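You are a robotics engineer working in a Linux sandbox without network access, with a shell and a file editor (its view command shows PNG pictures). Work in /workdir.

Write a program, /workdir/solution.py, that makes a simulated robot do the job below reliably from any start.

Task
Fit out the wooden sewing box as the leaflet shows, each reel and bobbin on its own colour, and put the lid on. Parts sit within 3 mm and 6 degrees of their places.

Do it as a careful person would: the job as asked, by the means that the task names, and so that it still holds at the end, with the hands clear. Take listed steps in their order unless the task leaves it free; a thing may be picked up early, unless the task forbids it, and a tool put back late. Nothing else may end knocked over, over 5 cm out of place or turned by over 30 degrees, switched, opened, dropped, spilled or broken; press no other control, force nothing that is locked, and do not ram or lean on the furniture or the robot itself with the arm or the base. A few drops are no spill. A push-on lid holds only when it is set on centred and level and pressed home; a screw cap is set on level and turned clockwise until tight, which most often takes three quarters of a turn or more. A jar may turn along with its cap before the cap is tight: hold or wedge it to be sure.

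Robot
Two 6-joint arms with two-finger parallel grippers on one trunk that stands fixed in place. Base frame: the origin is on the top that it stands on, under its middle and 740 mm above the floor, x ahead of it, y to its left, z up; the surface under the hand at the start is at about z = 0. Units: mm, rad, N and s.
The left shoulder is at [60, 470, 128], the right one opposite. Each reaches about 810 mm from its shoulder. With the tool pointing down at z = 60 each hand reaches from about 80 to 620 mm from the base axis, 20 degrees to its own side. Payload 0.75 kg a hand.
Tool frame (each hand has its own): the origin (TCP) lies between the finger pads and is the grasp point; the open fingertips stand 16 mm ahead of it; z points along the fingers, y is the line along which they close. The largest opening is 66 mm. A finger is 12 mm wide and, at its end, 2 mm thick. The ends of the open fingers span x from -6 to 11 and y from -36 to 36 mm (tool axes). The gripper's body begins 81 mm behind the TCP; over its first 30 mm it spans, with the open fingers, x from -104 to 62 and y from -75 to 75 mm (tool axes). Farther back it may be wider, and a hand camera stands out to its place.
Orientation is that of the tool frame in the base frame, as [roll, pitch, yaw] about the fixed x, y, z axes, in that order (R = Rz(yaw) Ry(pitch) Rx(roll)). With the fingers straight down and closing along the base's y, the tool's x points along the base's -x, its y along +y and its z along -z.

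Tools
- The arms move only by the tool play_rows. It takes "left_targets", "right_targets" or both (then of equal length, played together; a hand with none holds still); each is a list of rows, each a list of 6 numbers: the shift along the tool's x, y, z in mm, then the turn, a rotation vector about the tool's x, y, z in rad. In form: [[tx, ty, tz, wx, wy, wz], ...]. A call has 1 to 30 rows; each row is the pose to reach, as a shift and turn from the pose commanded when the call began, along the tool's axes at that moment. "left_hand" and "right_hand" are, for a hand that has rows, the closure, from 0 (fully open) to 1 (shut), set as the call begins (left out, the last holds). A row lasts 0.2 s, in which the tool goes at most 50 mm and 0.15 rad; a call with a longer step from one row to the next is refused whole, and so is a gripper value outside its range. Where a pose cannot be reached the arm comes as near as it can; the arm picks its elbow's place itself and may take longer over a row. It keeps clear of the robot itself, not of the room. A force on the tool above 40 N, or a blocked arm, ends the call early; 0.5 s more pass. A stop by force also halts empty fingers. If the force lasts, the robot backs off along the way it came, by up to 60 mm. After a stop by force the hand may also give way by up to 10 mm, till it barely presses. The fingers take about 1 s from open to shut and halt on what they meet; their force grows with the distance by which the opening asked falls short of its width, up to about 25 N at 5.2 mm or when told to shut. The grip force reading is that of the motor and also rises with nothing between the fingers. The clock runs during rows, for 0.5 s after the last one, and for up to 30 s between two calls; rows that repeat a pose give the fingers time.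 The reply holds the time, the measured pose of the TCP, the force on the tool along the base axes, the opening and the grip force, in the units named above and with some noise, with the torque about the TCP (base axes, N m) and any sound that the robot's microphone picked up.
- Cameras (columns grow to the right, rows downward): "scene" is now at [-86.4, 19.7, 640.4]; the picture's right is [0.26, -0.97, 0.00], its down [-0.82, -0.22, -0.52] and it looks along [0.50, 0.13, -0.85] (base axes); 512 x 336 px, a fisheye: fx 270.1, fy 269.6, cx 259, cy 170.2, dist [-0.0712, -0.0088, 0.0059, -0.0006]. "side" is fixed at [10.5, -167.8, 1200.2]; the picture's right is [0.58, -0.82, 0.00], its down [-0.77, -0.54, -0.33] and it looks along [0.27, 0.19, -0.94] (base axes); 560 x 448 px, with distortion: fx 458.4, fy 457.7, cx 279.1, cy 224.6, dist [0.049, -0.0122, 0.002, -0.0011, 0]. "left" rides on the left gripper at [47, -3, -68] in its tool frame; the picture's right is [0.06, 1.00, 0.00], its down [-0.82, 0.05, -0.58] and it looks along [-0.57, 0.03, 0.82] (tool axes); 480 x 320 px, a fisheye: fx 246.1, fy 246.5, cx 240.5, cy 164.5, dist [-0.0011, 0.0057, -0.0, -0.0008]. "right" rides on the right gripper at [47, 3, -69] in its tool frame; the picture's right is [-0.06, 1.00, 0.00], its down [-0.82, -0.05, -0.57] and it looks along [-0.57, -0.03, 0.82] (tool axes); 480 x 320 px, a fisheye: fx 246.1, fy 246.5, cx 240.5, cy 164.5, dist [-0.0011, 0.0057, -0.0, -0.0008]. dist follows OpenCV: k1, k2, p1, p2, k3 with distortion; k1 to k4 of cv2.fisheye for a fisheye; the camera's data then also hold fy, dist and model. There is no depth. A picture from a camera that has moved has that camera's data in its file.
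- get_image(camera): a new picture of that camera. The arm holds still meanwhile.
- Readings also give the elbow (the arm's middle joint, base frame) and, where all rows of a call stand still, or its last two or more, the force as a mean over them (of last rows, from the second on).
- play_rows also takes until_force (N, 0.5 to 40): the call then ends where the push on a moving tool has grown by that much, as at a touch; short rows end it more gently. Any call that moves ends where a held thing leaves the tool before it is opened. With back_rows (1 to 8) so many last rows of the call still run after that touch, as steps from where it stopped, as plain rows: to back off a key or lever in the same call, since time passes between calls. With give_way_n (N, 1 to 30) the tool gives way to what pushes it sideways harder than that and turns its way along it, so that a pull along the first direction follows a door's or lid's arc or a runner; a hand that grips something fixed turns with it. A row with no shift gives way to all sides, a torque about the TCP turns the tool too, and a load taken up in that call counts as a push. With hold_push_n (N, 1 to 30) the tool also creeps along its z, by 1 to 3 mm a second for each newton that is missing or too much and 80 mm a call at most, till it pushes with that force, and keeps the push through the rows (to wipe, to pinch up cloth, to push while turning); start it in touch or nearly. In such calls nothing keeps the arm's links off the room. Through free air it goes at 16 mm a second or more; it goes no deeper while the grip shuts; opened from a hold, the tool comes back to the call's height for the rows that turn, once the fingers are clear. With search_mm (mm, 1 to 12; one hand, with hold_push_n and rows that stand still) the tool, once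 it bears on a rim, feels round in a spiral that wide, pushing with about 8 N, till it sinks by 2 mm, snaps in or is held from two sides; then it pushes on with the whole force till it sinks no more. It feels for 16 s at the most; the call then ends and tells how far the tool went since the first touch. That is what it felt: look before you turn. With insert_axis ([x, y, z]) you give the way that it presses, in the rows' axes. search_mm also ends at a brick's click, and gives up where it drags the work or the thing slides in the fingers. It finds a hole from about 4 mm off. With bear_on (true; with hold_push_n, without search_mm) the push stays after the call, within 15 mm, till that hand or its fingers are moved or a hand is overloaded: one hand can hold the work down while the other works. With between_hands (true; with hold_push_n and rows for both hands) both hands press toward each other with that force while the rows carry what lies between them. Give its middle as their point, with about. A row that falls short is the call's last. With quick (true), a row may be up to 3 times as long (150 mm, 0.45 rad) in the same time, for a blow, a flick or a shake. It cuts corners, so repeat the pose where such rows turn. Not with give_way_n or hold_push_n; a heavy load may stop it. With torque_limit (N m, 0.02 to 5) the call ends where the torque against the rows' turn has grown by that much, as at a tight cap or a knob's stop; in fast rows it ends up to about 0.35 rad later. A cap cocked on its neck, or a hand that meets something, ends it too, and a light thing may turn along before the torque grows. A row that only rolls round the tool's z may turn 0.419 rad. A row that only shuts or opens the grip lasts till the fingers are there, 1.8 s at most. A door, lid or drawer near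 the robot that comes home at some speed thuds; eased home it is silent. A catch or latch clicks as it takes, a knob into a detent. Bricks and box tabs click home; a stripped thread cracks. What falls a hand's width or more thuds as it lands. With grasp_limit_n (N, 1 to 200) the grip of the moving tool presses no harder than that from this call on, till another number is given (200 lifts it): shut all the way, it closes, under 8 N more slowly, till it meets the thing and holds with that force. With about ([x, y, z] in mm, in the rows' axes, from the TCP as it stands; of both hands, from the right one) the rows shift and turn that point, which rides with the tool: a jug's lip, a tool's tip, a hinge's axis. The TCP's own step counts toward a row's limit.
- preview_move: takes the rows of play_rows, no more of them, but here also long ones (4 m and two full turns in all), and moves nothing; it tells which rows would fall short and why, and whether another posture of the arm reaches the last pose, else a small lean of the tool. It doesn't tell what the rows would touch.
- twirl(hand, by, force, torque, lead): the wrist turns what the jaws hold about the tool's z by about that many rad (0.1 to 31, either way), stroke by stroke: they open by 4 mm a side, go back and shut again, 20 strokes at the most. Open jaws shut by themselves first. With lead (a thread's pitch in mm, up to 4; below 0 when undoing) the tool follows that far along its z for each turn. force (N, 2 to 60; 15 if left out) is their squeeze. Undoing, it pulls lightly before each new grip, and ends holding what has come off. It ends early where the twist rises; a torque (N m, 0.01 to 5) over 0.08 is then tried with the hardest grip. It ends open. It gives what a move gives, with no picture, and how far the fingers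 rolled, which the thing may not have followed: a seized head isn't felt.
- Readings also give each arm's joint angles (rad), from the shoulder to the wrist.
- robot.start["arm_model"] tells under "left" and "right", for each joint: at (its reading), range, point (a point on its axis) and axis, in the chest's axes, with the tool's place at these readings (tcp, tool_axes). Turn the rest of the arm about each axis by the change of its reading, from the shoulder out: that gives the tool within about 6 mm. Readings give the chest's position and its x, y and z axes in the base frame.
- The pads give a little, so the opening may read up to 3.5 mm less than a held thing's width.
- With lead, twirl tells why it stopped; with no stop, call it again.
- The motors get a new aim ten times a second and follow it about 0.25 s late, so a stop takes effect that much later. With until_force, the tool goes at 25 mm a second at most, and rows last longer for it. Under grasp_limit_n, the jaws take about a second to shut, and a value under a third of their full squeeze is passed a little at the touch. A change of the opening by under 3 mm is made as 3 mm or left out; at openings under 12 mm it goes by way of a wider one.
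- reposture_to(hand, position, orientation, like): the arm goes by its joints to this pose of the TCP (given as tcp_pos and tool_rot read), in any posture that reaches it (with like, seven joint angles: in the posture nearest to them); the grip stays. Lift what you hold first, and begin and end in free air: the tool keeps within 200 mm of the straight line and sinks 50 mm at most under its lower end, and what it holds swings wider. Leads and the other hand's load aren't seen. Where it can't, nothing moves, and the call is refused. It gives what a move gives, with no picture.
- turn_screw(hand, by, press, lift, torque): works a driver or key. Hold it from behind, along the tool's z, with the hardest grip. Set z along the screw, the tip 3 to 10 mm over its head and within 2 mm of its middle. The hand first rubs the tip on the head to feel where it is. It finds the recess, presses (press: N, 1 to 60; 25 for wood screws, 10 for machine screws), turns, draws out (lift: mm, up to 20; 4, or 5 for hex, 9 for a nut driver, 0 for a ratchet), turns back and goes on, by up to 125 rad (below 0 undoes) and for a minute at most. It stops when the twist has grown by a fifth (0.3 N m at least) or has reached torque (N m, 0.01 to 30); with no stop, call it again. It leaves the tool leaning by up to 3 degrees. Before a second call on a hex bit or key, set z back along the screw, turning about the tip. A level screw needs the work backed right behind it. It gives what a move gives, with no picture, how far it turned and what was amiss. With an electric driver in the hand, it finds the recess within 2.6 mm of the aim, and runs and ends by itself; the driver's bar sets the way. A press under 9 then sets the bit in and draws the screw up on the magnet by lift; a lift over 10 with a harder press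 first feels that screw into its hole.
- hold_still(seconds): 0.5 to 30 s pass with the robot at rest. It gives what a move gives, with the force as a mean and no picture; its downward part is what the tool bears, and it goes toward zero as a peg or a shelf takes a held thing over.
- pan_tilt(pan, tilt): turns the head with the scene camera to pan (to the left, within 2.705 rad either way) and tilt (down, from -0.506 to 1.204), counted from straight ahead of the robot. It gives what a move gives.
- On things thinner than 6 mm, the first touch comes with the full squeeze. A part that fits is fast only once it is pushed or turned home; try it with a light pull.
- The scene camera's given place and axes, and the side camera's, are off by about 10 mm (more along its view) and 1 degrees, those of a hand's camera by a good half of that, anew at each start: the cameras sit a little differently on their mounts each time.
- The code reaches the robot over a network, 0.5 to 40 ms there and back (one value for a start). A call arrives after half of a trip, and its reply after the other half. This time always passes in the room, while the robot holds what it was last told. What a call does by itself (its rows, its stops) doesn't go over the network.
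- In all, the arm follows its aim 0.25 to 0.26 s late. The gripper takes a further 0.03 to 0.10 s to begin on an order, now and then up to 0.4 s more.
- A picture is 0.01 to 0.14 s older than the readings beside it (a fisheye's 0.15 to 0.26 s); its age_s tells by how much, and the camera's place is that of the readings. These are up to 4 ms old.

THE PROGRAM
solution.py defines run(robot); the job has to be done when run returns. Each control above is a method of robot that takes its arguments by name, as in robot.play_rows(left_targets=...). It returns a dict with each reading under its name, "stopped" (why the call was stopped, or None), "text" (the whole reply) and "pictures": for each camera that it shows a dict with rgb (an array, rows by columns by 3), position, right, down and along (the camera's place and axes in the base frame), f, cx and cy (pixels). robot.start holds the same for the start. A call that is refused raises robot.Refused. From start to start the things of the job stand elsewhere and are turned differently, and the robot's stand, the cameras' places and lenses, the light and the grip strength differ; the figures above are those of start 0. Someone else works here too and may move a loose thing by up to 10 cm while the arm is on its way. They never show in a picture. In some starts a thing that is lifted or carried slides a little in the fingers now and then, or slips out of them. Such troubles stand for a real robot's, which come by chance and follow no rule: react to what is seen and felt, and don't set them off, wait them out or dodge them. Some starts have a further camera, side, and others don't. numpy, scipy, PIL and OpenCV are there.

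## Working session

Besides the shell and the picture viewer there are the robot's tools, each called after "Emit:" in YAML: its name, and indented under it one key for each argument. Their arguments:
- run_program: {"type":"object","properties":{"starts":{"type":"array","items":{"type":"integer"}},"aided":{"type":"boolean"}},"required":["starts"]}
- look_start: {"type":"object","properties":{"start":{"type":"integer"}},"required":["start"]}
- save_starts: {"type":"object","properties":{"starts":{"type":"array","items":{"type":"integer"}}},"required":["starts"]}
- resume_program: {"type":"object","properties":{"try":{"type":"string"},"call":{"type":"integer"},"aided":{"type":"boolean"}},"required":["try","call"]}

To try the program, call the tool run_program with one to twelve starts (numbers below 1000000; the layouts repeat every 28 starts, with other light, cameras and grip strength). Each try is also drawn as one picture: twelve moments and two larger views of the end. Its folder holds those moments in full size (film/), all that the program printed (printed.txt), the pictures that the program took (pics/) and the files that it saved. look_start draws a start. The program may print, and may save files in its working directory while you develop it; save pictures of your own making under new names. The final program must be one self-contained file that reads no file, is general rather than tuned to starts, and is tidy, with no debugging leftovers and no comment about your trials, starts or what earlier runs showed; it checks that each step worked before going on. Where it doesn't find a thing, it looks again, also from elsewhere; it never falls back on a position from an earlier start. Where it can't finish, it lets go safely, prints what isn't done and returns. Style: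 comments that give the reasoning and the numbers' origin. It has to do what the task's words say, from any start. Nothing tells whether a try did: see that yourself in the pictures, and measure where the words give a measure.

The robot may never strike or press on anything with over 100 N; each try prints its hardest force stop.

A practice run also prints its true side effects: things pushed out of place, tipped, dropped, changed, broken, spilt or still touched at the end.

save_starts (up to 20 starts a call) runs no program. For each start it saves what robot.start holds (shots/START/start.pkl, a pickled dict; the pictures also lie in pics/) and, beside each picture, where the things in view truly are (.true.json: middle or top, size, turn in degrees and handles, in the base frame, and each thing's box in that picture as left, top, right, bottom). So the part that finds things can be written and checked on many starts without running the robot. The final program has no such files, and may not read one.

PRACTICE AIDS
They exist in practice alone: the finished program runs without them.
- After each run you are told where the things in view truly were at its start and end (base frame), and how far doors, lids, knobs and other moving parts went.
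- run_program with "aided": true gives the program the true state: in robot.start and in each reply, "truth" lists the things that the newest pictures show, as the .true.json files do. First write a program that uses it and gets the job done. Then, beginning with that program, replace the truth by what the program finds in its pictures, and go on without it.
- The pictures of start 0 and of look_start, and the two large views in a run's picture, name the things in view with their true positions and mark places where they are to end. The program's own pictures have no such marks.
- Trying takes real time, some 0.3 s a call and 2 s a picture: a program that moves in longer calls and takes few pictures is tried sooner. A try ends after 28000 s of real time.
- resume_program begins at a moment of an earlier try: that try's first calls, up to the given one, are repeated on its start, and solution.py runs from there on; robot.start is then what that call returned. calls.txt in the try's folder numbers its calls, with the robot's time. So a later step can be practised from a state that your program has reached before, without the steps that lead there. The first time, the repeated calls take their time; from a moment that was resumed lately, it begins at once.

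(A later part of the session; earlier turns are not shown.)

```bash
cd /workdir; cat src/f_arm.py
```

```text
# ----------------------------------------------------------------------------------------------
# Calibration: where the hands truly are
# ----------------------------------------------------------------------------------------------
class Rig:
    """A Kalman filter over what the readings don't tell, fed by pictures of the fingers and the box.

    For each arm: six joint offsets, the error of the camera's mount, a shift of the base; then the
    box's x, y and heading. The first spreads are those that the task gives for these errors."""
    FIRST = {"left": 0, "right": 15}

    def __init__(self):
        arm = [0.015] * 3 + [0.035] * 3 + [4.0] * 3 + [0.008] * 3 + [1.5] * 3
        self.x, self.P = np.zeros(33), np.diag(np.square(arm + arm + [1.0, 1.0, 1.0]))

    def share_of(self, side, x=None):
        return (self.x if x is None else x)[self.FIRST[side]:][:15]

    def tool(self, side, q, x=None):
        x = self.share_of(side, x)
        return shifted(chain(side, q + x[:6])[0], x[12:])

    def joints(self, side, T):
        """The readings at which the tool is truly at T (one pose or many)."""
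        x, T = self.share_of(side), T.copy()
        T[..., :3, 3] -= x[12:]
        return joints_for(side, T) - x[:6]

    def mount(self, side, x=None):
        x = self.share_of(side, x)
        return CAMERA[side] @ pose(x[6:9], rot(x[9:12]))

    def camera(self, side, q, x=None):
        return self.tool(side, q, x) @ self.mount(side, x)

    def box(self, x=None):
        x = self.x if x is None else x
        return flat_pose(x[30], x[31], 0, x[32])

    def put_box(self, T, spread):
        self.x[30:], self.P[30:], self.P[:, 30:] = (*T[:2, 3], heading(T)), 0, 0
        self.loosen_box(spread)

    def loosen_box(self, spread):
        """The box may have slid by this many mm, at its middle or at its ends."""
        self.P[30:, 30:] += np.diag(np.square([spread, spread, spread / 140]))

    def slope(self, misfit, x):
        base = misfit(x)
        return base, np.stack([(misfit(x + d) - base) / 1e-5 for d in np.eye(33) * 1e-5], 1)

    def surprise(self, misfit, noise):
        r, J = self.slope(misfit, self.x)
        return r @ np.linalg.solve(J @ self.P @ J.T + noise, r)

    def learn(self, misfit, noise):
        """Take in that misfit(x) is zero within the covariance noise."""
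        x = self.x
        for _ in range(2):
            r, J = self.slope(misfit, x)
            gain = self.P @ J.T @ np.linalg.inv(J @ self.P @ J.T + noise)
            x = self.x - gain @ (r + J @ (self.x - x))
        keep = np.eye(33) - gain @ J
        self.x, self.P = x, keep @ self.P @ keep.T + gain @ noise @ gain.T


# ----------------------------------------------------------------------------------------------
# One arm
# ----------------------------------------------------------------------------------------------
FULL_OPENING = 66.0
# A finger's corners in the tool's axes, y counted outward from its pad: the blade, then the knuckle.
BLADE = np.array([(8.5, 0, 16.5), (-1.7, 0, 16.5), (8.5, 2, 16.5), (-1.7, 2, 16.5),
                  (-26, 6.8, -50), (19, 5.5, -36), (19, 25.5, -36), (-24, 28, -45)])
KNUCKLE = np.array([(x, y, z) for x, z in ((17, -31), (23, -38), (25, -48), (19, -70), (-26, -70), (-26, -50))
                    for y in (6, 30)])


class Trouble(Exception):
    """A step did not go as planned."""


# A freak picture or pose may upset the arithmetic: that is handled like any other step that fails.
FAULTS = (Trouble, ValueError, cv2.error)


class Arm:
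    def __init__(self, robot, rig, side):
        self.robot, self.rig, self.side = robot, rig, side
        self.tweak, self.mate, self.plan = np.eye(4), None, None
        # What the hand holds, and that thing's pose in the tool's axes: now, and as first measured.
        self.held, self.hold, self.first_hold = None, np.eye(4), np.eye(4)
        self.read(robot.start)
        self.aim = self.q.copy()
        self.way, self.rested, self.synced = np.zeros(6), 3, False

    def read(self, reply):
        """The joints' own readings come in steps of 1.5 mrad; the tool's pose tells their angles more finely."""
        side = self.side
        coarse = np.array(reply[side + "_joint angles"])[JOINTS] * SENSE[side]
        R = Rotation.from_euler("xyz", reply[side + "_tool_rot"]).as_matrix()
        fine = joints_for(side, pose(reply[side + "_tcp_pos"], R))
        self.q = fine if norm(fine - coarse) < 0.03 else coarse
        self.width, self.force = reply[side + "_grip_width"], np.array(reply[side + "_force"])

    @property
    def tool(self):
        return self.tweak @ self.rig.tool(self.side, self.q)

    def joints(self, T):
        return self.rig.joints(self.side, inv(self.tweak) @ T)

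    def lag(self, q, way):
        """How far the joints stay off their aim after moving forward (way 1) or back (way -1)."""
        # In mrad, from the readings. The shoulder's sag and friction grow as the elbow swings out.
        out = ELBOW_OUT * np.cos(q[1]) + UPPER_ARM * np.sin(q[1])
        middle = np.array([0.5, 14 + 0.05 * out, 6.5, 0, 0.5, 0.5])
        half = np.array([2.4, 15.5 + 0.019 * out, 7.3, 2.6, 4.2, 2.6])
        return (middle - half * way) / 1000

    def sync(self):
        """Give the arm an aim outright: rows count from the last aim, which a stop leaves unknown.

        If the robot refuses, where the arm stands is taken for its aim till after the next move."""
        self.aim = self.q - self.lag(self.q, 0)
        T = chain(self.side, self.aim)[0]
        try:
            self.read(self.robot.reposture_to(
                hand=self.side, position=T[:3, 3].tolist(),
                orientation=Rotation.from_matrix(T[:3, :3]).as_euler("xyz").tolist(),
                like=np.insert(self.aim * SENSE[self.side], 2, 0).tolist()))
            self.synced = True
        except self.robot.Refused:
            self.synced = False

    def play(self, aims, **options):
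        """Aim the joints at each of these angles in turn, a row each."""
        # Twenty rows of 0.14 rad keep a call's turn under the half turn that a rotation vector can tell.
        for i in range(0, len(aims), 20):
            part, back = aims[i:i + 20], inv(chain(self.side, self.aim)[0])
            rows = [gap(back @ chain(self.side, q)[0], np.eye(4)).tolist() for q in part]
            try:
                reply = self.robot.play_rows(**{self.side + "_targets": rows}, **options)
            except self.robot.Refused as refusal:
                raise Trouble(str(refusal))
            self.read(reply)
            self.mate.read(reply)
            # A picture is up to 0.26 s old and the arm 0.25 s late: three still rows make up for that.
            same = [np.array_equal(q, part[-1]) for q in [self.aim, *part]]
            self.aim, self.rested = part[-1], sum(same) - 1 + (self.rested if all(same) else 0)
            if reply["stopped"] or "out of reach" in reply["text"]:
                self.sync()
                self.mate.sync()
                raise Trouble(reply["stopped"] or "the arm was held back")
        if not self.synced:
            self.sync()

    def follow(self, path, speed, rest=0, bias=0.0, **options):
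        """Go through closely spaced joint angles, at most speed mm a row, leading each joint by its lag."""
        path = np.array(path)
        if not np.isfinite(path).all():
            raise Trouble("the pose is out of reach")
        poses = [chain(self.side, q)[0] for q in path]
        steps = np.array([gap(b, a) for a, b in zip(poses, poses[1:])])
        cost = np.r_[0, np.cumsum(np.maximum(norm(steps[:, :3], axis=1) / speed, norm(steps[:, 3:], axis=1) / 0.12))]
        at = np.linspace(0, cost[-1], int(cost[-1]) + 2)
        path = np.stack([np.interp(at, cost, path[:, j]) for j in range(6)], 1)
        aims = [self.aim]
        for before, q in zip(path, path[1:]):
            moves = np.abs(q - before) > 3e-4
            self.way = np.where(moves, np.sign(q - before), self.way)
            aim = q - self.lag(q, self.way) - bias
            d = gap(chain(self.side, aim)[0], chain(self.side, aims[-1])[0])
            n = int(max(norm(d[:3]) / 46, norm(d[3:]) / 0.14)) + 1
            aims += list(np.linspace(aims[-1], aim, n + 1)[1:])
        self.play(aims[1:] + aims[-1:] * rest, **options)

    def line(self, T, speed=30, rest=0, **options):
        """Go straight to T. What the joints now lag by more than expected, they are taken to keep."""
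        here = self.tool
        d = gap(T, here)
        n = int(max(norm(d[:3]) / 10, norm(d[3:]) / 0.05)) + 2
        path = self.joints(np.array([step(here, d * k) for k in np.linspace(0, 1, n)]))
        bias = np.clip(self.q - self.aim - self.lag(self.q, self.way), -0.004, 0.004)
        self.follow(path, speed, rest, bias / 2, **options)

    def come_down(self, T, way=UP):
        """Go to T by way of 7 mm above it: that takes up the joints' friction as creeping down will need it."""
        self.line(shifted(T, 7 * way), 20)
        self.line(T, 8, 3)

    def creep(self, frame, goal, stride=1.0, sway=0.0):
        """Lower a frame that rides with the tool onto goal, steering by the readings after each stride.

        With sway it circles that many mm off its line, to find an opening that it bears on.
        Returns False if it is held up: by 6 mm, which comes to a push of some 10 N, or by 11 mm
        if the force shows no touch, for then it may be the shoulder's friction that holds it."""
        top, touch = (self.tool @ frame)[2, 3] - goal[2, 3], self.force[2] + 3
        wanted, count = raised(goal, top), int(max(top, 0) / stride) + 1
        for k in range(1, count + 1):
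            here, before = self.tool @ frame, wanted
            miss = gap(before, here)
            if miss[2] < (-6 if self.force[2] > touch else -11):
                return False
            wanted = shifted(goal, (sway * np.cos(0.9 * k), sway * np.sin(0.9 * k), top * (1 - k / count)))
            # Each new aim comes with a random error of 0.4 mm, so only part of a miss is made up for.
            d = self.joints(wanted @ inv(frame)) - self.joints(before @ inv(frame)) + np.linalg.solve(
                jacobian(self.side, self.q, here[:3, 3]), miss * (0.4, 0.4, 0.2, 0.2, 0.2, 0.4))
            if not np.isfinite(d).all():
                raise Trouble("the pose is out of reach")
            # A joint that turns back has to take up its friction first; those that bear weight keep going one way.
            way = np.where(np.abs(d) > 3e-4, np.sign(d), self.way)
            d += (0.45, 0, 0, 0.45, 0, 0.45) * (self.lag(self.q, self.way) - self.lag(self.q, way))
            self.way = way
            self.play([self.aim + np.clip(d, -0.04, 0.04)])
        return True

    def reaches(self, T, straight=True):
        """Whether the robot lets the tool go straight to T, or get there at all: it keeps the arm off its own parts."""
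        row = gap(inv(chain(self.side, self.aim)[0]) @ chain(self.side, self.joints(T))[0], np.eye(4))
        if not np.isfinite(row).all():
            return False
        text = self.robot.preview_move(**{self.side + "_targets": [row.tolist()]})["text"]
        return ("short by" if straight else "no clear posture") not in text

    def opened(self, width):
        """The argument that sets the fingers' opening in a move."""
        return {self.side + "_hand": float(np.clip(1 - width / FULL_OPENING, 0, 1))}

    def grip(self, width):
        self.play([self.aim], **self.opened(width))

    def holds(self):
        """Whether the opening suits the planned grasp: it reads up to 3.5 mm less than what is held."""
        return max(self.plan.span - 5, 1.2) < self.width < self.plan.span + 2

    def fingers(self, points):
        """Points given for one finger, on both, in the tool's axes."""
        return [(points + (0, self.width / 2, 0)) * (1, k, 1) for k in (-1, 1)]

    def look(self):
        """A picture from the hand's camera, with the fingers masked out."""
        if self.rested < 3:
            self.play([self.aim] * (3 - self.rested))
        view = View(self.robot.get_image(camera=self.side)["pictures"][self.side])
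        view.q, view.T = self.q, self.tweak @ self.rig.camera(self.side, self.q)
        hidden = np.zeros((view.h, view.w), np.uint8)
        for corners in self.fingers(BLADE) + self.fingers(KNUCKLE):
            P = (corners[:, None, None] + np.linspace(0, 1, 5)[:, None] * (corners - corners[:, None])[:, :, None])
            uv = view.pixels(apply(inv(self.rig.mount(self.side)), P.reshape(-1, 3)))
            cv2.fillConvexPoly(hidden, cv2.convexHull(np.round(uv).astype(np.int32)), 1)
        view.lens, view.free = view.free, view.free & (cv2.dilate(hidden, np.ones((3, 3))) == 0)
        return view

    def learn_mount(self, view):
        """Find the camera's place on the hand from the two long edges of each finger. Returns whether they show."""
        P, D, change = [], [], []
        for a, b, inward in (((-1.9, 0.05, 16), (-12.85, 3.1, -14), -1), ((8.4, 2.1, 16), (14.3, 15.5, -14), 1)):
            ends = self.fingers(np.array([a, b], float))
            for k, (a, b) in zip((-1, 1), ends):
                P.append(a + np.outer(np.linspace(0.05, 0.9, 25), b - a))
                D.append(np.tile(unit(b - a), (25, 1)))
                change.append(np.tile(k * inward * (tone(TABLE) - tone(BLACK)), (25, 1)))
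        own = copy.copy(view)
        own.T, own.free = self.rig.mount(self.side), view.lens
        edges = Edges(own, np.vstack(P), np.vstack(D), np.vstack(change))

        def contrast(fit):
            """The faint edge between two faces of a finger suits as well, but its outline is twice as strong."""
            uv, _, across = edges.where(fit.T)
            across = tone(view.sample(uv + 2.5 * across)) - tone(view.sample(uv - 2.5 * across))
            return np.maximum((across * edges.change)[:, 0].reshape(4, -1).mean(1), 0).prod()

        # Along its view the camera may sit 15 mm off.
        begins = [edges.slid(pose(own.T[:3, 2] * depth), 27) for depth in range(-16, 17, 4)]
        fit = max((Fit(lambda T: [edges], np.eye(4), information(5, 0.008), (10, 6, 4, 2), T) for T in begins), key=contrast)
        if fit.share > 0.8:
            seen = inv(own.T) @ fit.T
            self.rig.learn(lambda x: gap(self.rig.mount(self.side, x) @ seen, np.eye(4)),
                           np.linalg.inv(fit.info + information(50, 0.1)) + np.linalg.inv(information(0.3, 0.001)))
        return fit.share > 0.8
```

Emit:
run_program:
  starts: [118,117,4,99,98,113,115,107,111,116,119,122]
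  aided: true

```text
start 118: the program ran to its end; ended at 1268 s after 1209 calls; force stops 0; side effects: none; picture: runs/038_start118/film.png
truly, at the start (base frame, mm): wooden sewing box middle [262.0, -10.0, 34.0], turned -91.0 degrees; long divider middle [320.0, -301.0, 30.0], turned 6.0 degrees; short divider middle [316.0, -269.0, 30.0], turned 6.0 degrees; short divider middle [313.0, -237.0, 30.0], turned 6.0 degrees; red cotton reel middle [163.0, 310.0, 30.0], turned -154.0 degrees; red plastic bobbin middle [268.0, 217.0, 21.0], turned -93.0 degrees; blue cotton reel middle [488.0, 296.0, 22.0], turned -144.0 degrees; blue plastic bobbin middle [278.0, 397.0, 21.0], turned -93.0 degrees; green cotton reel middle [240.0, 167.0, 25.0], turned -173.0 degrees; green plastic bobbin middle [275.0, 337.0, 21.0], turned -93.0 degrees; yellow cotton reel middle [415.0, 309.0, 22.0], turned -149.0 degrees; yellow plastic bobbin middle [272.0, 277.0, 21.0], turned -93.0 degrees; pincushion middle [348.0, 531.0, 18.0], turned -160.0 degrees; round tape measure middle [198.0, 526.0, 11.0], turned -127.0 degrees; silver thimble middle [528.0, 402.0, 11.0], turned 45.0 degrees; needle case middle [201.0, 421.0, 33.0], turned 122.0 degrees
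truly, at the end (base frame, mm): wooden sewing box middle [262.0, -10.0, 34.0], turned -91.0 degrees; long divider middle [262.0, -10.0, 32.0], turned 89.0 degrees; short divider middle [261.0, -54.0, 32.0], turned 179.0 degrees; short divider middle [263.0, 35.0, 32.0], turned -1.0 degrees; red cotton reel middle [309.0, 97.0, 32.0], turned 143.0 degrees; red plastic bobbin middle [326.0, 8.0, 44.0], turned -33.0 degrees; blue cotton reel middle [304.0, -119.0, 32.0], turned 161.0 degrees; blue plastic bobbin middle [286.0, -29.0, 44.0], turned -79.0 degrees; green cotton reel middle [305.0, -79.0, 32.0], turned -17.0 degrees; green plastic bobbin middle [288.0, 9.0, 44.0], turned -170.0 degrees; yellow cotton reel middle [308.0, 57.0, 32.0], turned 134.0 degrees; yellow plastic bobbin middle [324.0, -30.0, 44.0], turned 119.0 degrees; pincushion middle [220.0, 78.0, 28.0], turned -145.0 degrees; round tape measure middle [215.0, -97.0, 21.0], turned 122.0 degrees; silver thimble middle [218.0, 10.0, 41.0], turned -107.0 degrees; needle case middle [217.0, -29.0, 35.0], turned 168.0 degrees
stopped in row 12 (right hand): the held thing left the tool; the commanded pose is now the measured one
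The box is fitted out and its lid is on.
cpu 106 pictures 222

start 117: the program ran to its end; ended at 1160 s after 1058 calls; force stops 0; side effects: none; picture: runs/038_start117/film.png
truly, at the start (base frame, mm): wooden sewing box middle [272.0, 1.0, 34.0], turned -92.0 degrees; long divider middle [358.0, -277.0, 30.0], turned -4.0 degrees; short divider middle [360.0, -245.0, 30.0], turned -4.0 degrees; short divider middle [362.0, -213.0, 30.0], turned -4.0 degrees; red cotton reel middle [257.0, 378.0, 30.0], turned 80.0 degrees; red plastic bobbin middle [304.0, 215.0, 21.0], turned -90.0 degrees; blue cotton reel middle [166.0, 380.0, 14.0], turned -85.0 degrees; blue plastic bobbin middle [304.0, 395.0, 21.0], turned -90.0 degrees; green cotton reel middle [68.0, 127.0, 22.0], turned -22.0 degrees; green plastic bobbin middle [304.0, 335.0, 21.0], turned -90.0 degrees; yellow cotton reel middle [420.0, 100.0, 22.0], turned -133.0 degrees; yellow plastic bobbin middle [304.0, 275.0, 21.0], turned -90.0 degrees; pincushion middle [524.0, 360.0, 18.0], turned 108.0 degrees; round tape measure middle [357.0, 462.0, 11.0], turned 52.0 degrees; silver thimble middle [448.0, 294.0, 11.0], turned -7.0 degrees; needle case middle [216.0, 330.0, 33.0], turned -32.0 degrees
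truly, at the end (base frame, mm): wooden sewing box middle [272.0, 1.0, 34.0], turned -92.0 degrees; long divider middle [271.0, 1.0, 32.0], turned 88.0 degrees; short divider middle [270.0, -42.0, 32.0], turned 178.0 degrees; short divider middle [273.0, 45.0, 32.0], turned 178.0 degrees; red cotton reel middle [319.0, 107.0, 32.0], turned -10.0 degrees; red plastic bobbin middle [335.0, 18.0, 44.0], turned -48.0 degrees; blue cotton reel middle [311.0, -108.0, 32.0], turned -49.0 degrees; blue plastic bobbin middle [295.0, -19.0, 44.0], turned -171.0 degrees; green cotton reel middle [313.0, -69.0, 32.0], turned 40.0 degrees; green plastic bobbin middle [297.0, 19.0, 44.0], turned -166.0 degrees; yellow cotton reel middle [318.0, 68.0, 32.0], turned 148.0 degrees; yellow plastic bobbin middle [334.0, -20.0, 44.0], turned 118.0 degrees; pincushion middle [231.0, 91.0, 28.0], turned 68.0 degrees; round tape measure middle [224.0, -84.0, 21.0], turned -12.0 degrees; silver thimble middle [228.0, 22.0, 41.0], turned -24.0 degrees; needle case middle [227.0, -18.0, 35.0], turned -2.0 degrees
The box is fitted out and its lid is on.
cpu 81 pictures 206

start 4: the program ran to its end; ended at 1223 s after 1344 calls; force stops 0; side effects: none; picture: runs/038_start4/film.png
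truly, at the start (base frame, mm): wooden sewing box middle [278.0, 44.0, 34.0], turned -95.0 degrees; long divider middle [274.0, -207.0, 30.0], turned -5.0 degrees; short divider middle [277.0, -175.0, 30.0], turned -5.0 degrees; short divider middle [279.0, -143.0, 30.0], turned -5.0 degrees; red cotton reel middle [115.0, 329.0, 22.0], turned -142.0 degrees; red plastic bobbin middle [304.0, 265.0, 21.0], turned -90.0 degrees; blue cotton reel middle [371.0, 232.0, 30.0], turned 73.0 degrees; blue plastic bobbin middle [304.0, 445.0, 21.0], turned -90.0 degrees; green cotton reel middle [195.0, 427.0, 30.0], turned 60.0 degrees; green plastic bobbin middle [304.0, 385.0, 21.0], turned -90.0 degrees; yellow cotton reel middle [291.0, 579.0, 22.0], turned 10.0 degrees; yellow plastic bobbin middle [304.0, 325.0, 21.0], turned -90.0 degrees; pincushion middle [500.0, 316.0, 18.0], turned 139.0 degrees; round tape measure middle [507.0, 483.0, 11.0], turned -140.0 degrees; silver thimble middle [483.0, 410.0, 11.0], turned -72.0 degrees; needle case middle [250.0, 296.0, 33.0], turned -147.0 degrees
truly, at the end (base frame, mm): wooden sewing box middle [279.0, 39.0, 34.0], turned -95.0 degrees; long divider middle [279.0, 40.0, 32.0], turned 85.0 degrees; short divider middle [275.0, -4.0, 32.0], turned 175.0 degrees; short divider middle [282.0, 83.0, 32.0], turned -5.0 degrees; red cotton reel middle [331.0, 143.0, 32.0], turned 138.0 degrees; red plastic bobbin middle [343.0, 53.0, 44.0], turned -18.0 degrees; blue cotton reel middle [314.0, -72.0, 32.0], turned 46.0 degrees; blue plastic bobbin middle [302.0, 19.0, 44.0], turned 174.0 degrees; green cotton reel middle [317.0, -32.0, 32.0], turned 174.0 degrees; green plastic bobbin middle [305.0, 56.0, 44.0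], turned 174.0 degrees; yellow cotton reel middle [328.0, 103.0, 32.0], turned -30.0 degrees; yellow plastic bobbin middle [340.0, 15.0, 44.0], turned -82.0 degrees; pincushion middle [242.0, 129.0, 28.0], turned 22.0 degrees; round tape measure middle [228.0, -44.0, 21.0], turned 80.0 degrees; silver thimble middle [236.0, 62.0, 41.0], turned 178.0 degrees; needle case middle [232.0, 23.0, 35.0], turned 134.0 degrees
the lid has been moved
The box is fitted out and its lid is on.
cpu 76 pictures 240

start 99: the program ran to its end; ended at 1296 s after 1205 calls; force stops 0; side effects: none; picture: runs/038_start99/film.png
truly, at the start (base frame, mm): wooden sewing box middle [339.0, 39.0, 34.0], turned -88.0 degrees; long divider middle [277.0, -205.0, 30.0], turned 2.0 degrees; short divider middle [276.0, -173.0, 30.0], turned 2.0 degrees; short divider middle [275.0, -142.0, 30.0], turned 2.0 degrees; red cotton reel middle [462.0, 285.0, 14.0], turned -92.0 degrees; red plastic bobbin middle [343.0, 250.0, 21.0], turned -88.0 degrees; blue cotton reel middle [191.0, 343.0, 14.0], turned 91.0 degrees; blue plastic bobbin middle [337.0, 430.0, 21.0], turned -88.0 degrees; green cotton reel middle [457.0, 510.0, 22.0], turned 155.0 degrees; green plastic bobbin middle [339.0, 370.0, 21.0], turned -88.0 degrees; yellow cotton reel middle [475.0, 66.0, 22.0], turned -73.0 degrees; yellow plastic bobbin middle [341.0, 310.0, 21.0], turned -88.0 degrees; pincushion middle [177.0, 554.0, 18.0], turned -102.0 degrees; round tape measure middle [229.0, 241.0, 19.0], turned 48.0 degrees; silver thimble middle [491.0, 210.0, 11.0], turned 178.0 degrees; needle case middle [505.0, 304.0, 25.0], turned -123.0 degrees
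truly, at the end (base frame, mm): wooden sewing box middle [339.0, 39.0, 34.0], turned -88.0 degrees; long divider middle [339.0, 39.0, 32.0], turned 92.0 degrees; short divider middle [340.0, -5.0, 32.0], turned 2.0 degrees; short divider middle [338.0, 82.0, 32.0], turned 2.0 degrees; red cotton reel middle [379.0, 148.0, 32.0], turned 150.0 degrees; red plastic bobbin middle [401.0, 59.0, 44.0], turned -55.0 degrees; blue cotton reel middle [386.0, -68.0, 32.0], turned -37.0 degrees; blue plastic bobbin middle [365.0, 20.0, 44.0], turned 126.0 degrees; green cotton reel middle [384.0, -28.0, 32.0], turned 62.0 degrees; green plastic bobbin middle [363.0, 58.0, 44.0], turned -169.0 degrees; yellow cotton reel middle [381.0, 108.0, 32.0], turned -164.0 degrees; yellow plastic bobbin middle [402.0, 21.0, 44.0], turned -83.0 degrees; pincushion middle [292.0, 124.0, 28.0], turned -171.0 degrees; round tape measure middle [298.0, -50.0, 21.0], turned -26.0 degrees; silver thimble middle [294.0, 56.0, 41.0], turned 150.0 degrees; needle case middle [295.0, 17.0, 35.0], turned 170.0 degrees
the hand would come too near to the robot
the hand would come too near to the robot
The box is fitted out and its lid is on.
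cpu 101 pictures 230

start 98: the program ran to its end; ended at 1222 s after 1156 calls; force stops 0; side effects: none; picture: runs/038_start98/film.png
truly, at the start (base frame, mm): wooden sewing box middle [262.0, 41.0, 34.0], turned -82.0 degrees; long divider middle [364.0, -207.0, 30.0], turned 0.0 degrees; short divider middle [364.0, -175.0, 30.0], turned 0.0 degrees; short divider middle [364.0, -143.0, 30.0], turned 0.0 degrees; red cotton reel middle [557.0, 317.0, 22.0], turned 7.0 degrees; red plastic bobbin middle [336.0, 285.0, 21.0], turned -90.0 degrees; blue cotton reel middle [462.0, 363.0, 14.0], turned 89.0 degrees; blue plastic bobbin middle [334.0, 465.0, 21.0], turned -90.0 degrees; green cotton reel middle [346.0, 556.0, 22.0], turned -73.0 degrees; green plastic bobbin middle [335.0, 405.0, 21.0], turned -90.0 degrees; yellow cotton reel middle [427.0, 162.0, 22.0], turned -140.0 degrees; yellow plastic bobbin middle [335.0, 345.0, 21.0], turned -90.0 degrees; pincushion middle [268.0, 520.0, 21.0], turned 76.0 degrees; round tape measure middle [216.0, 282.0, 18.0], turned -91.0 degrees; silver thimble middle [230.0, 394.0, 19.0], turned -14.0 degrees; needle case middle [177.0, 223.0, 25.0], turned -38.0 degrees
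truly, at the end (base frame, mm): wooden sewing box middle [262.0, 41.0, 34.0], turned -82.0 degrees; long divider middle [262.0, 41.0, 32.0], turned 98.0 degrees; short divider middle [268.0, -3.0, 32.0], turned -172.0 degrees; short divider middle [256.0, 84.0, 32.0], turned -172.0 degrees; red cotton reel middle [290.0, 155.0, 32.0], turned 35.0 degrees; red plastic bobbin middle [321.0, 69.0, 44.0], turned -34.0 degrees; blue cotton reel middle [321.0, -59.0, 32.0], turned -129.0 degrees; blue plastic bobbin middle [290.0, 26.0, 44.0], turned -154.0 degrees; green cotton reel middle [316.0, -20.0, 32.0], turned -95.0 degrees; green plastic bobbin middle [284.0, 64.0, 44.0], turned 132.0 degrees; yellow cotton reel middle [296.0, 115.0, 32.0], turned 179.0 degrees; yellow plastic bobbin middle [327.0, 32.0, 44.0], turned -51.0 degrees; pincushion middle [205.0, 123.0, 28.0], turned -160.0 degrees; round tape measure middle [231.0, -52.0, 21.0], turned -127.0 degrees; silver thimble middle [217.0, 55.0, 41.0], turned -36.0 degrees; needle case middle [221.0, 15.0, 35.0], turned -58.0 degrees
The box is fitted out and its lid is on.
cpu 101 pictures 215

start 113: the program ran to its end; ended at 1549 s after 1704 calls; force stops 0; side effects: none; picture: runs/038_start113/film.png
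truly, at the start (base frame, mm): wooden sewing box middle [326.0, 56.0, 34.0], turned -92.0 degrees; long divider middle [348.0, -200.0, 30.0], turned -16.0 degrees; short divider middle [357.0, -169.0, 30.0], turned -16.0 degrees; short divider middle [365.0, -139.0, 30.0], turned -16.0 degrees; red cotton reel middle [514.0, 368.0, 22.0], turned 116.0 degrees; red plastic bobbin middle [354.0, 265.0, 21.0], turned -90.0 degrees; blue cotton reel middle [476.0, 44.0, 22.0], turned -44.0 degrees; blue plastic bobbin middle [354.0, 445.0, 21.0], turned -90.0 degrees; green cotton reel middle [218.0, 501.0, 22.0], turned -79.0 degrees; green plastic bobbin middle [354.0, 385.0, 21.0], turned -90.0 degrees; yellow cotton reel middle [555.0, 301.0, 22.0], turned 9.0 degrees; yellow plastic bobbin middle [354.0, 325.0, 21.0], turned -90.0 degrees; pincushion middle [222.0, 400.0, 22.0], turned 59.0 degrees; round tape measure middle [108.0, 178.0, 11.0], turned 139.0 degrees; silver thimble middle [392.0, 332.0, 19.0], turned 41.0 degrees; needle case middle [192.0, 212.0, 25.0], turned -151.0 degrees
truly, at the end (base frame, mm): wooden sewing box middle [326.0, 55.0, 34.0], turned -92.0 degrees; long divider middle [326.0, 55.0, 32.0], turned -92.0 degrees; short divider middle [324.0, 11.0, 32.0], turned -2.0 degrees; short divider middle [327.0, 99.0, 32.0], turned -2.0 degrees; red cotton reel middle [373.0, 162.0, 32.0], turned 33.0 degrees; red plastic bobbin middle [389.0, 72.0, 44.0], turned -40.0 degrees; blue cotton reel middle [367.0, -54.0, 32.0], turned -8.0 degrees; blue plastic bobbin middle [350.0, 35.0, 44.0], turned 115.0 degrees; green cotton reel middle [368.0, -14.0, 32.0], turned 73.0 degrees; green plastic bobbin middle [352.0, 73.0, 44.0],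 turned -152.0 degrees; yellow cotton reel middle [372.0, 122.0, 32.0], turned 10.0 degrees; yellow plastic bobbin middle [388.0, 34.0, 44.0], turned 85.0 degrees; pincushion middle [287.0, 144.0, 28.0], turned 38.0 degrees; round tape measure middle [280.0, -31.0, 21.0], turned 152.0 degrees; silver thimble middle [283.0, 75.0, 41.0], turned -35.0 degrees; needle case middle [281.0, 37.0, 35.0], turned 165.0 degrees
the long divider would not go in
the long divider would not go in
there is no room for the hand as it holds the long divider
there is no room for the hand as it holds the long divider
The box is fitted out and its lid is on.
cpu 127 pictures 327

start 115: the program ran to its end; ended at 1204 s after 1157 calls; force stops 0; side effects: none; picture: runs/038_start115/film.png
truly, at the start (base frame, mm): wooden sewing box middle [286.0, -12.0, 34.0], turned -87.0 degrees; long divider middle [327.0, -264.0, 30.0], turned -8.0 degrees; short divider middle [332.0, -233.0, 30.0], turned -8.0 degrees; short divider middle [336.0, -201.0, 30.0], turned -8.0 degrees; red cotton reel middle [209.0, 469.0, 22.0], turned 5.0 degrees; red plastic bobbin middle [354.0, 215.0, 21.0], turned -90.0 degrees; blue cotton reel middle [109.0, 115.0, 22.0], turned -70.0 degrees; blue plastic bobbin middle [354.0, 395.0, 21.0], turned -90.0 degrees; green cotton reel middle [604.0, 291.0, 22.0], turned 30.0 degrees; green plastic bobbin middle [354.0, 335.0, 21.0], turned -90.0 degrees; yellow cotton reel middle [490.0, 356.0, 22.0], turned -84.0 degrees; yellow plastic bobbin middle [354.0, 275.0, 21.0], turned -90.0 degrees; pincushion middle [57.0, 198.0, 18.0], turned -68.0 degrees; round tape measure middle [272.0, 184.0, 19.0], turned 103.0 degrees;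 silver thimble middle [382.0, 153.0, 9.0], turned -29.0 degrees; needle case middle [181.0, 374.0, 25.0], turned -39.0 degrees
truly, at the end (base frame, mm): wooden sewing box middle [285.0, -11.0, 34.0], turned -87.0 degrees; long divider middle [285.0, -11.0, 32.0], turned 93.0 degrees; short divider middle [288.0, -55.0, 32.0], turned 3.0 degrees; short divider middle [283.0, 33.0, 32.0], turned 3.0 degrees; red cotton reel middle [323.0, 99.0, 32.0], turned -97.0 degrees; red plastic bobbin middle [347.0, 12.0, 44.0], turned 147.0 degrees; blue cotton reel middle [335.0, -117.0, 32.0], turned 9.0 degrees; blue plastic bobbin middle [311.0, -28.0, 44.0], turned -11.0 degrees; green cotton reel middle [333.0, -76.0, 32.0], turned -46.0 degrees; green plastic bobbin middle [309.0, 10.0, 44.0], turned -155.0 degrees; yellow cotton reel middle [326.0, 60.0, 32.0], turned -155.0 degrees; yellow plastic bobbin middle [350.0, -27.0, 44.0], turned -80.0 degrees; pincushion middle [238.0, 74.0, 28.0], turned 79.0 degrees; round tape measure middle [246.0, -102.0, 21.0], turned 35.0 degrees; silver thimble middle [240.0, 6.0, 41.0], turned 146.0 degrees; needle case middle [242.0, -34.0, 35.0], turned 27.0 degrees
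The box is fitted out and its lid is on.
cpu 92 pictures 217

start 107: the program ran to its end; ended at 1242 s after 1179 calls; force stops 0; side effects: none; picture: runs/038_start107/film.png
truly, at the start (base frame, mm): wooden sewing box middle [217.0, 45.0, 34.0], turned -91.0 degrees; long divider middle [330.0, -217.0, 30.0], turned 17.0 degrees; short divider middle [320.0, -186.0, 30.0], turned 17.0 degrees; short divider middle [311.0, -156.0, 30.0], turned 17.0 degrees; red cotton reel middle [436.0, 169.0, 22.0], turned -74.0 degrees; red plastic bobbin middle [354.0, 265.0, 21.0], turned -90.0 degrees; blue cotton reel middle [292.0, 208.0, 14.0], turned 180.0 degrees; blue plastic bobbin middle [354.0, 445.0, 21.0], turned -90.0 degrees; green cotton reel middle [406.0, 355.0, 30.0], turned -1.0 degrees; green plastic bobbin middle [354.0, 385.0, 21.0], turned -90.0 degrees; yellow cotton reel middle [313.0, 397.0, 30.0], turned -175.0 degrees; yellow plastic bobbin middle [354.0, 325.0, 21.0], turned -90.0 degrees; pincushion middle [117.0, 296.0, 18.0], turned -158.0 degrees; round tape measure middle [343.0, 550.0, 11.0], turned -178.0 degrees; silver thimble middle [214.0, 439.0, 11.0], turned -144.0 degrees; needle case middle [343.0, 166.0, 25.0], turned 89.0 degrees
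truly, at the end (base frame, mm): wooden sewing box middle [217.0, 45.0, 34.0], turned -91.0 degrees; long divider middle [217.0, 45.0, 32.0], turned 89.0 degrees; short divider middle [215.0, 2.0, 32.0], turned 179.0 degrees; short divider middle [218.0, 89.0, 32.0], turned -1.0 degrees; red cotton reel middle [263.0, 152.0, 32.0], turned -125.0 degrees; red plastic bobbin middle [280.0, 63.0, 44.0], turned -82.0 degrees; blue cotton reel middle [259.0, -64.0, 32.0], turned -58.0 degrees; blue plastic bobbin middle [241.0, 26.0, 44.0], turned -102.0 degrees; green cotton reel middle [259.0, -23.0, 32.0], turned -36.0 degrees; green plastic bobbin middle [242.0, 63.0, 44.0], turned 145.0 degrees; yellow cotton reel middle [263.0, 113.0, 32.0], turned 100.0 degrees; yellow plastic bobbin middle [279.0, 25.0, 44.0], turned -57.0 degrees; pincushion middle [177.0, 133.0, 28.0], turned 79.0 degrees; round tape measure middle [171.0, -42.0, 21.0], turned 18.0 degrees; silver thimble middle [174.0, 67.0, 41.0], turned 126.0 degrees; needle case middle [172.0, 26.0, 35.0], turned 117.0 degrees
the pincushion has been moved
there is no room for the hand as it holds the thimble
there is no room for the hand as it holds the thimble
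there is no room for the hand as it holds the thimble
there is no room for the hand as it holds the thimble
there is no room for the hand as it holds the thimble
there is no room for the hand as it holds the thimble
there is no room for the hand as it holds the thimble
there is no room for the hand as it holds the thimble
there is no room for the hand as it holds the thimble
there is no room for the hand as it holds the thimble
there is no room for the hand as it holds the thimble
there is no room for the hand as it holds the thimble
the thimble can't be put down
Not done: thimble, lid
cpu 97 pictures 226

start 111: the program ran to its end; ended at 1099 s after 1124 calls; force stops 0; side effects: none; picture: runs/038_start111/film.png
truly, at the start (base frame, mm): wooden sewing box middle [282.0, 6.0, 34.0], turned 87.0 degrees; long divider middle [357.0, -254.0, 30.0], turned 5.0 degrees; short divider middle [355.0, -222.0, 30.0], turned 5.0 degrees; short divider middle [352.0, -190.0, 30.0], turned 5.0 degrees; red cotton reel middle [469.0, 224.0, 22.0], turned -34.0 degrees; red plastic bobbin middle [354.0, 215.0, 21.0], turned -90.0 degrees; blue cotton reel middle [179.0, 187.0, 22.0], turned 171.0 degrees; blue plastic bobbin middle [354.0, 395.0, 21.0], turned -90.0 degrees; green cotton reel middle [437.0, 98.0, 22.0], turned -78.0 degrees; green plastic bobbin middle [354.0, 335.0, 21.0], turned -90.0 degrees; yellow cotton reel middle [493.0, 386.0, 22.0], turned -130.0 degrees; yellow plastic bobbin middle [354.0, 275.0, 21.0], turned -90.0 degrees; pincushion middle [169.0, 358.0, 18.0], turned -85.0 degrees; round tape measure middle [307.0, 499.0, 11.0], turned -31.0 degrees; silver thimble middle [401.0, 506.0, 11.0], turned -90.0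 degrees; needle case middle [123.0, 294.0, 25.0], turned 2.0 degrees
truly, at the end (base frame, mm): wooden sewing box middle [282.0, 5.0, 34.0], turned 87.0 degrees; long divider middle [283.0, 5.0, 32.0], turned 87.0 degrees; short divider middle [285.0, 50.0, 32.0], turned -3.0 degrees; short divider middle [280.0, -38.0, 32.0], turned -3.0 degrees; red cotton reel middle [233.0, -101.0, 32.0], turned -113.0 degrees; red plastic bobbin middle [218.0, -11.0, 44.0], turned -63.0 degrees; blue cotton reel middle [243.0, 115.0, 32.0], turned 129.0 degrees; blue plastic bobbin middle [258.0, 25.0, 44.0], turned 113.0 degrees; green cotton reel middle [242.0, 76.0, 32.0], turned -141.0 degrees; green plastic bobbin middle [256.0, -13.0, 44.0], turned 174.0 degrees; yellow cotton reel middle [235.0, -60.0, 32.0], turned 148.0 degrees; yellow plastic bobbin middle [220.0, 28.0, 44.0], turned -48.0 degrees; pincushion middle [321.0, -84.0, 28.0], turned -163.0 degrees; round tape measure middle [331.0, 92.0, 21.0], turned -10.0 degrees; silver thimble middle [324.0, -18.0, 41.0], turned -123.0 degrees; needle case middle [327.0, 23.0, 35.0], turned 99.0 degrees
The box is fitted out and its lid is on.
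cpu 78 pictures 204

start 116: the program ran to its end; ended at 1083 s after 1075 calls; force stops 0; side effects: none; picture: runs/038_start116/film.png
truly, at the start (base frame, mm): wooden sewing box middle [278.0, 44.0, 34.0], turned -95.0 degrees; long divider middle [274.0, -207.0, 30.0], turned -5.0 degrees; short divider middle [277.0, -175.0, 30.0], turned -5.0 degrees; short divider middle [279.0, -143.0, 30.0], turned -5.0 degrees; red cotton reel middle [115.0, 329.0, 22.0], turned -142.0 degrees; red plastic bobbin middle [304.0, 265.0, 21.0], turned -90.0 degrees; blue cotton reel middle [371.0, 232.0, 30.0], turned 73.0 degrees; blue plastic bobbin middle [304.0, 445.0, 21.0], turned -90.0 degrees; green cotton reel middle [195.0, 427.0, 30.0], turned 60.0 degrees; green plastic bobbin middle [304.0, 385.0, 21.0], turned -90.0 degrees; yellow cotton reel middle [291.0, 579.0, 22.0], turned 10.0 degrees; yellow plastic bobbin middle [304.0, 325.0, 21.0], turned -90.0 degrees; pincushion middle [500.0, 316.0, 18.0], turned 139.0 degrees; round tape measure middle [507.0, 483.0, 11.0], turned -140.0 degrees; silver thimble middle [483.0, 410.0, 11.0], turned -72.0 degrees; needle case middle [250.0, 296.0, 33.0], turned -147.0 degrees
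truly, at the end (base frame, mm): wooden sewing box middle [278.0, 44.0, 34.0], turned -95.0 degrees; long divider middle [278.0, 44.0, 32.0], turned 85.0 degrees; short divider middle [274.0, 1.0, 32.0], turned 175.0 degrees; short divider middle [282.0, 88.0, 32.0], turned -5.0 degrees; red cotton reel middle [332.0, 148.0, 32.0], turned 138.0 degrees; red plastic bobbin middle [342.0, 58.0, 44.0], turned -58.0 degrees; blue cotton reel middle [312.0, -67.0, 32.0], turned 36.0 degrees; blue plastic bobbin middle [301.0, 23.0, 44.0], turned 120.0 degrees; green cotton reel middle [316.0, -27.0, 32.0], turned 160.0 degrees; green plastic bobbin middle [304.0, 61.0, 44.0], turned -169.0 degrees; yellow cotton reel middle [328.0, 108.0, 32.0], turned -86.0 degrees; yellow plastic bobbin middle [339.0, 20.0, 44.0], turned -89.0 degrees; pincushion middle [243.0, 135.0, 28.0], turned -52.0 degrees; round tape measure middle [225.0, -40.0, 21.0], turned 73.0 degrees; silver thimble middle [236.0, 67.0, 41.0], turned -153.0 degrees; needle case middle [232.0, 27.0, 35.0], turned 134.0 degrees
the yellow reel has been moved
The box is fitted out and its lid is on.
cpu 74 pictures 197

start 119: the program ran to its end; ended at 1222 s after 1179 calls; force stops 0; side effects: none; picture: runs/038_start119/film.png
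truly, at the start (base frame, mm): wooden sewing box middle [192.0, -8.0, 34.0], turned -84.0 degrees; long divider middle [416.0, -251.0, 30.0], turned -4.0 degrees; short divider middle [419.0, -219.0, 30.0], turned -4.0 degrees; short divider middle [421.0, -187.0, 30.0], turned -4.0 degrees; red cotton reel middle [145.0, 175.0, 22.0], turned -58.0 degrees; red plastic bobbin middle [359.0, 208.0, 21.0], turned -90.0 degrees; blue cotton reel middle [329.0, 441.0, 22.0], turned -29.0 degrees; blue plastic bobbin middle [357.0, 388.0, 21.0], turned -90.0 degrees; green cotton reel middle [144.0, 327.0, 22.0], turned -166.0 degrees; green plastic bobbin middle [358.0, 328.0, 21.0], turned -90.0 degrees; yellow cotton reel middle [436.0, 14.0, 22.0], turned 79.0 degrees; yellow plastic bobbin middle [358.0, 268.0, 21.0], turned -90.0 degrees; pincushion middle [527.0, 354.0, 18.0], turned -169.0 degrees; round tape measure middle [286.0, 212.0, 19.0], turned -90.0 degrees; silver thimble middle [456.0, 62.0, 11.0], turned -109.0 degrees; needle case middle [212.0, 299.0, 9.0], turned -84.0 degrees
truly, at the end (base frame, mm): wooden sewing box middle [192.0, -8.0, 34.0], turned -84.0 degrees; long divider middle [192.0, -8.0, 32.0], turned 96.0 degrees; short divider middle [196.0, -52.0, 32.0], turned -174.0 degrees; short divider middle [188.0, 35.0, 32.0], turned -174.0 degrees; red cotton reel middle [225.0, 103.0, 32.0], turned -23.0 degrees; red plastic bobbin middle [252.0, 17.0, 44.0], turned -31.0 degrees; blue cotton reel middle [246.0, -112.0, 32.0], turned -129.0 degrees; blue plastic bobbin middle [218.0, -25.0, 44.0], turned -76.0 degrees; green cotton reel middle [242.0, -71.0, 32.0], turned -71.0 degrees; green plastic bobbin middle [214.0, 13.0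, 44.0], turned -70.0 degrees; yellow cotton reel middle [228.0, 64.0, 32.0], turned 56.0 degrees; yellow plastic bobbin middle [256.0, -21.0, 44.0], turned -52.0 degrees; pincushion middle [138.0, 76.0, 28.0], turned -9.0 degrees; round tape measure middle [157.0, -101.0, 21.0], turned -171.0 degrees; silver thimble middle [146.0, 8.0, 41.0], turned 40.0 degrees; needle case middle [150.0, -32.0, 35.0], turned -41.0 degrees
The box is fitted out and its lid is on.
cpu 85 pictures 220

start 122: the program ran to its end; ended at 856 s after 886 calls; force stops 0; side effects: none; picture: runs/038_start122/film.png
truly, at the start (base frame, mm): wooden sewing box middle [320.0, -34.0, 34.0], turned -172.0 degrees; long divider middle [332.0, -251.0, 30.0], turned -6.0 degrees; short divider middle [335.0, -219.0, 30.0], turned -6.0 degrees; short divider middle [338.0, -188.0, 30.0], turned -6.0 degrees; red cotton reel middle [431.0, 492.0, 22.0], turned 23.0 degrees; red plastic bobbin middle [354.0, 215.0, 21.0], turned -90.0 degrees; blue cotton reel middle [116.0, 103.0, 22.0], turned -158.0 degrees; blue plastic bobbin middle [354.0, 395.0, 21.0], turned -90.0 degrees; green cotton reel middle [346.0, 148.0, 14.0], turned 177.0 degrees; green plastic bobbin middle [354.0, 335.0, 21.0], turned -90.0 degrees; yellow cotton reel middle [456.0, 131.0, 22.0], turned -66.0 degrees; yellow plastic bobbin middle [354.0, 275.0, 21.0], turned -90.0 degrees; pincushion middle [118.0, 219.0, 18.0], turned 105.0 degrees; round tape measure middle [236.0, 411.0, 18.0], turned -129.0 degrees; silver thimble middle [252.0, 262.0, 19.0], turned 93.0 degrees; needle case middle [208.0, 338.0, 9.0], turned -89.0 degrees
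truly, at the end (base frame, mm): wooden sewing box middle [319.0, -30.0, 34.0], turned -172.0 degrees; long divider middle [319.0, -30.0, 32.0], turned 8.0 degrees; short divider middle [276.0, -36.0, 32.0], turned 98.0 degrees; short divider middle [362.0, -25.0, 32.0], turned 98.0 degrees; red cotton reel middle [432.0, -60.0, 32.0], turned -30.0 degrees; red plastic bobbin middle [346.0, -90.0, 44.0], turned -107.0 degrees; blue cotton reel middle [218.0, -89.0, 32.0], turned -124.0 degrees; blue plastic bobbin middle [304.0, -57.0, 44.0], turned -174.0 degrees; green cotton reel middle [257.0, -83.0, 32.0], turned 115.0 degrees; green plastic bobbin middle [341.0, -53.0, 44.0], turned -145.0 degrees; yellow cotton reel middle [393.0, -65.0, 32.0], turned -134.0 degrees; yellow plastic bobbin middle [309.0, -95.0, 44.0], turned -139.0 degrees; pincushion middle [118.0, 219.0, 18.0], turned 105.0 degrees; round tape measure middle [221.0, 414.0, 16.0], turned -127.0 degrees; silver thimble middle [246.0, 265.0, 19.0], turned 94.0 degrees; needle case middle [207.0, 338.0, 9.0], turned -89.0 degrees
the pose is out of reach
there is no room for the hand as it holds the red bobbin
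there is no room for the hand as it holds the red bobbin
there is no room for the hand as it holds the red bobbin
there is no room for the hand as it holds the red bobbin
there is no room for the hand as it holds the red bobbin
there is no room for the hand as it holds the red bobbin
there is no room for the hand as it holds the red bobbin
there is no room for the hand as it holds the red bobbin
there is no room for the hand as it holds the red bobbin
there is no room for the hand as it holds the red bobbin
there is no room for the hand as it holds the red bobbin
the red bobbin can't be put down
Not done: red bobbin, tape measure, needle case, thimble, pincushion, lid
cpu 61 pictures 155
```

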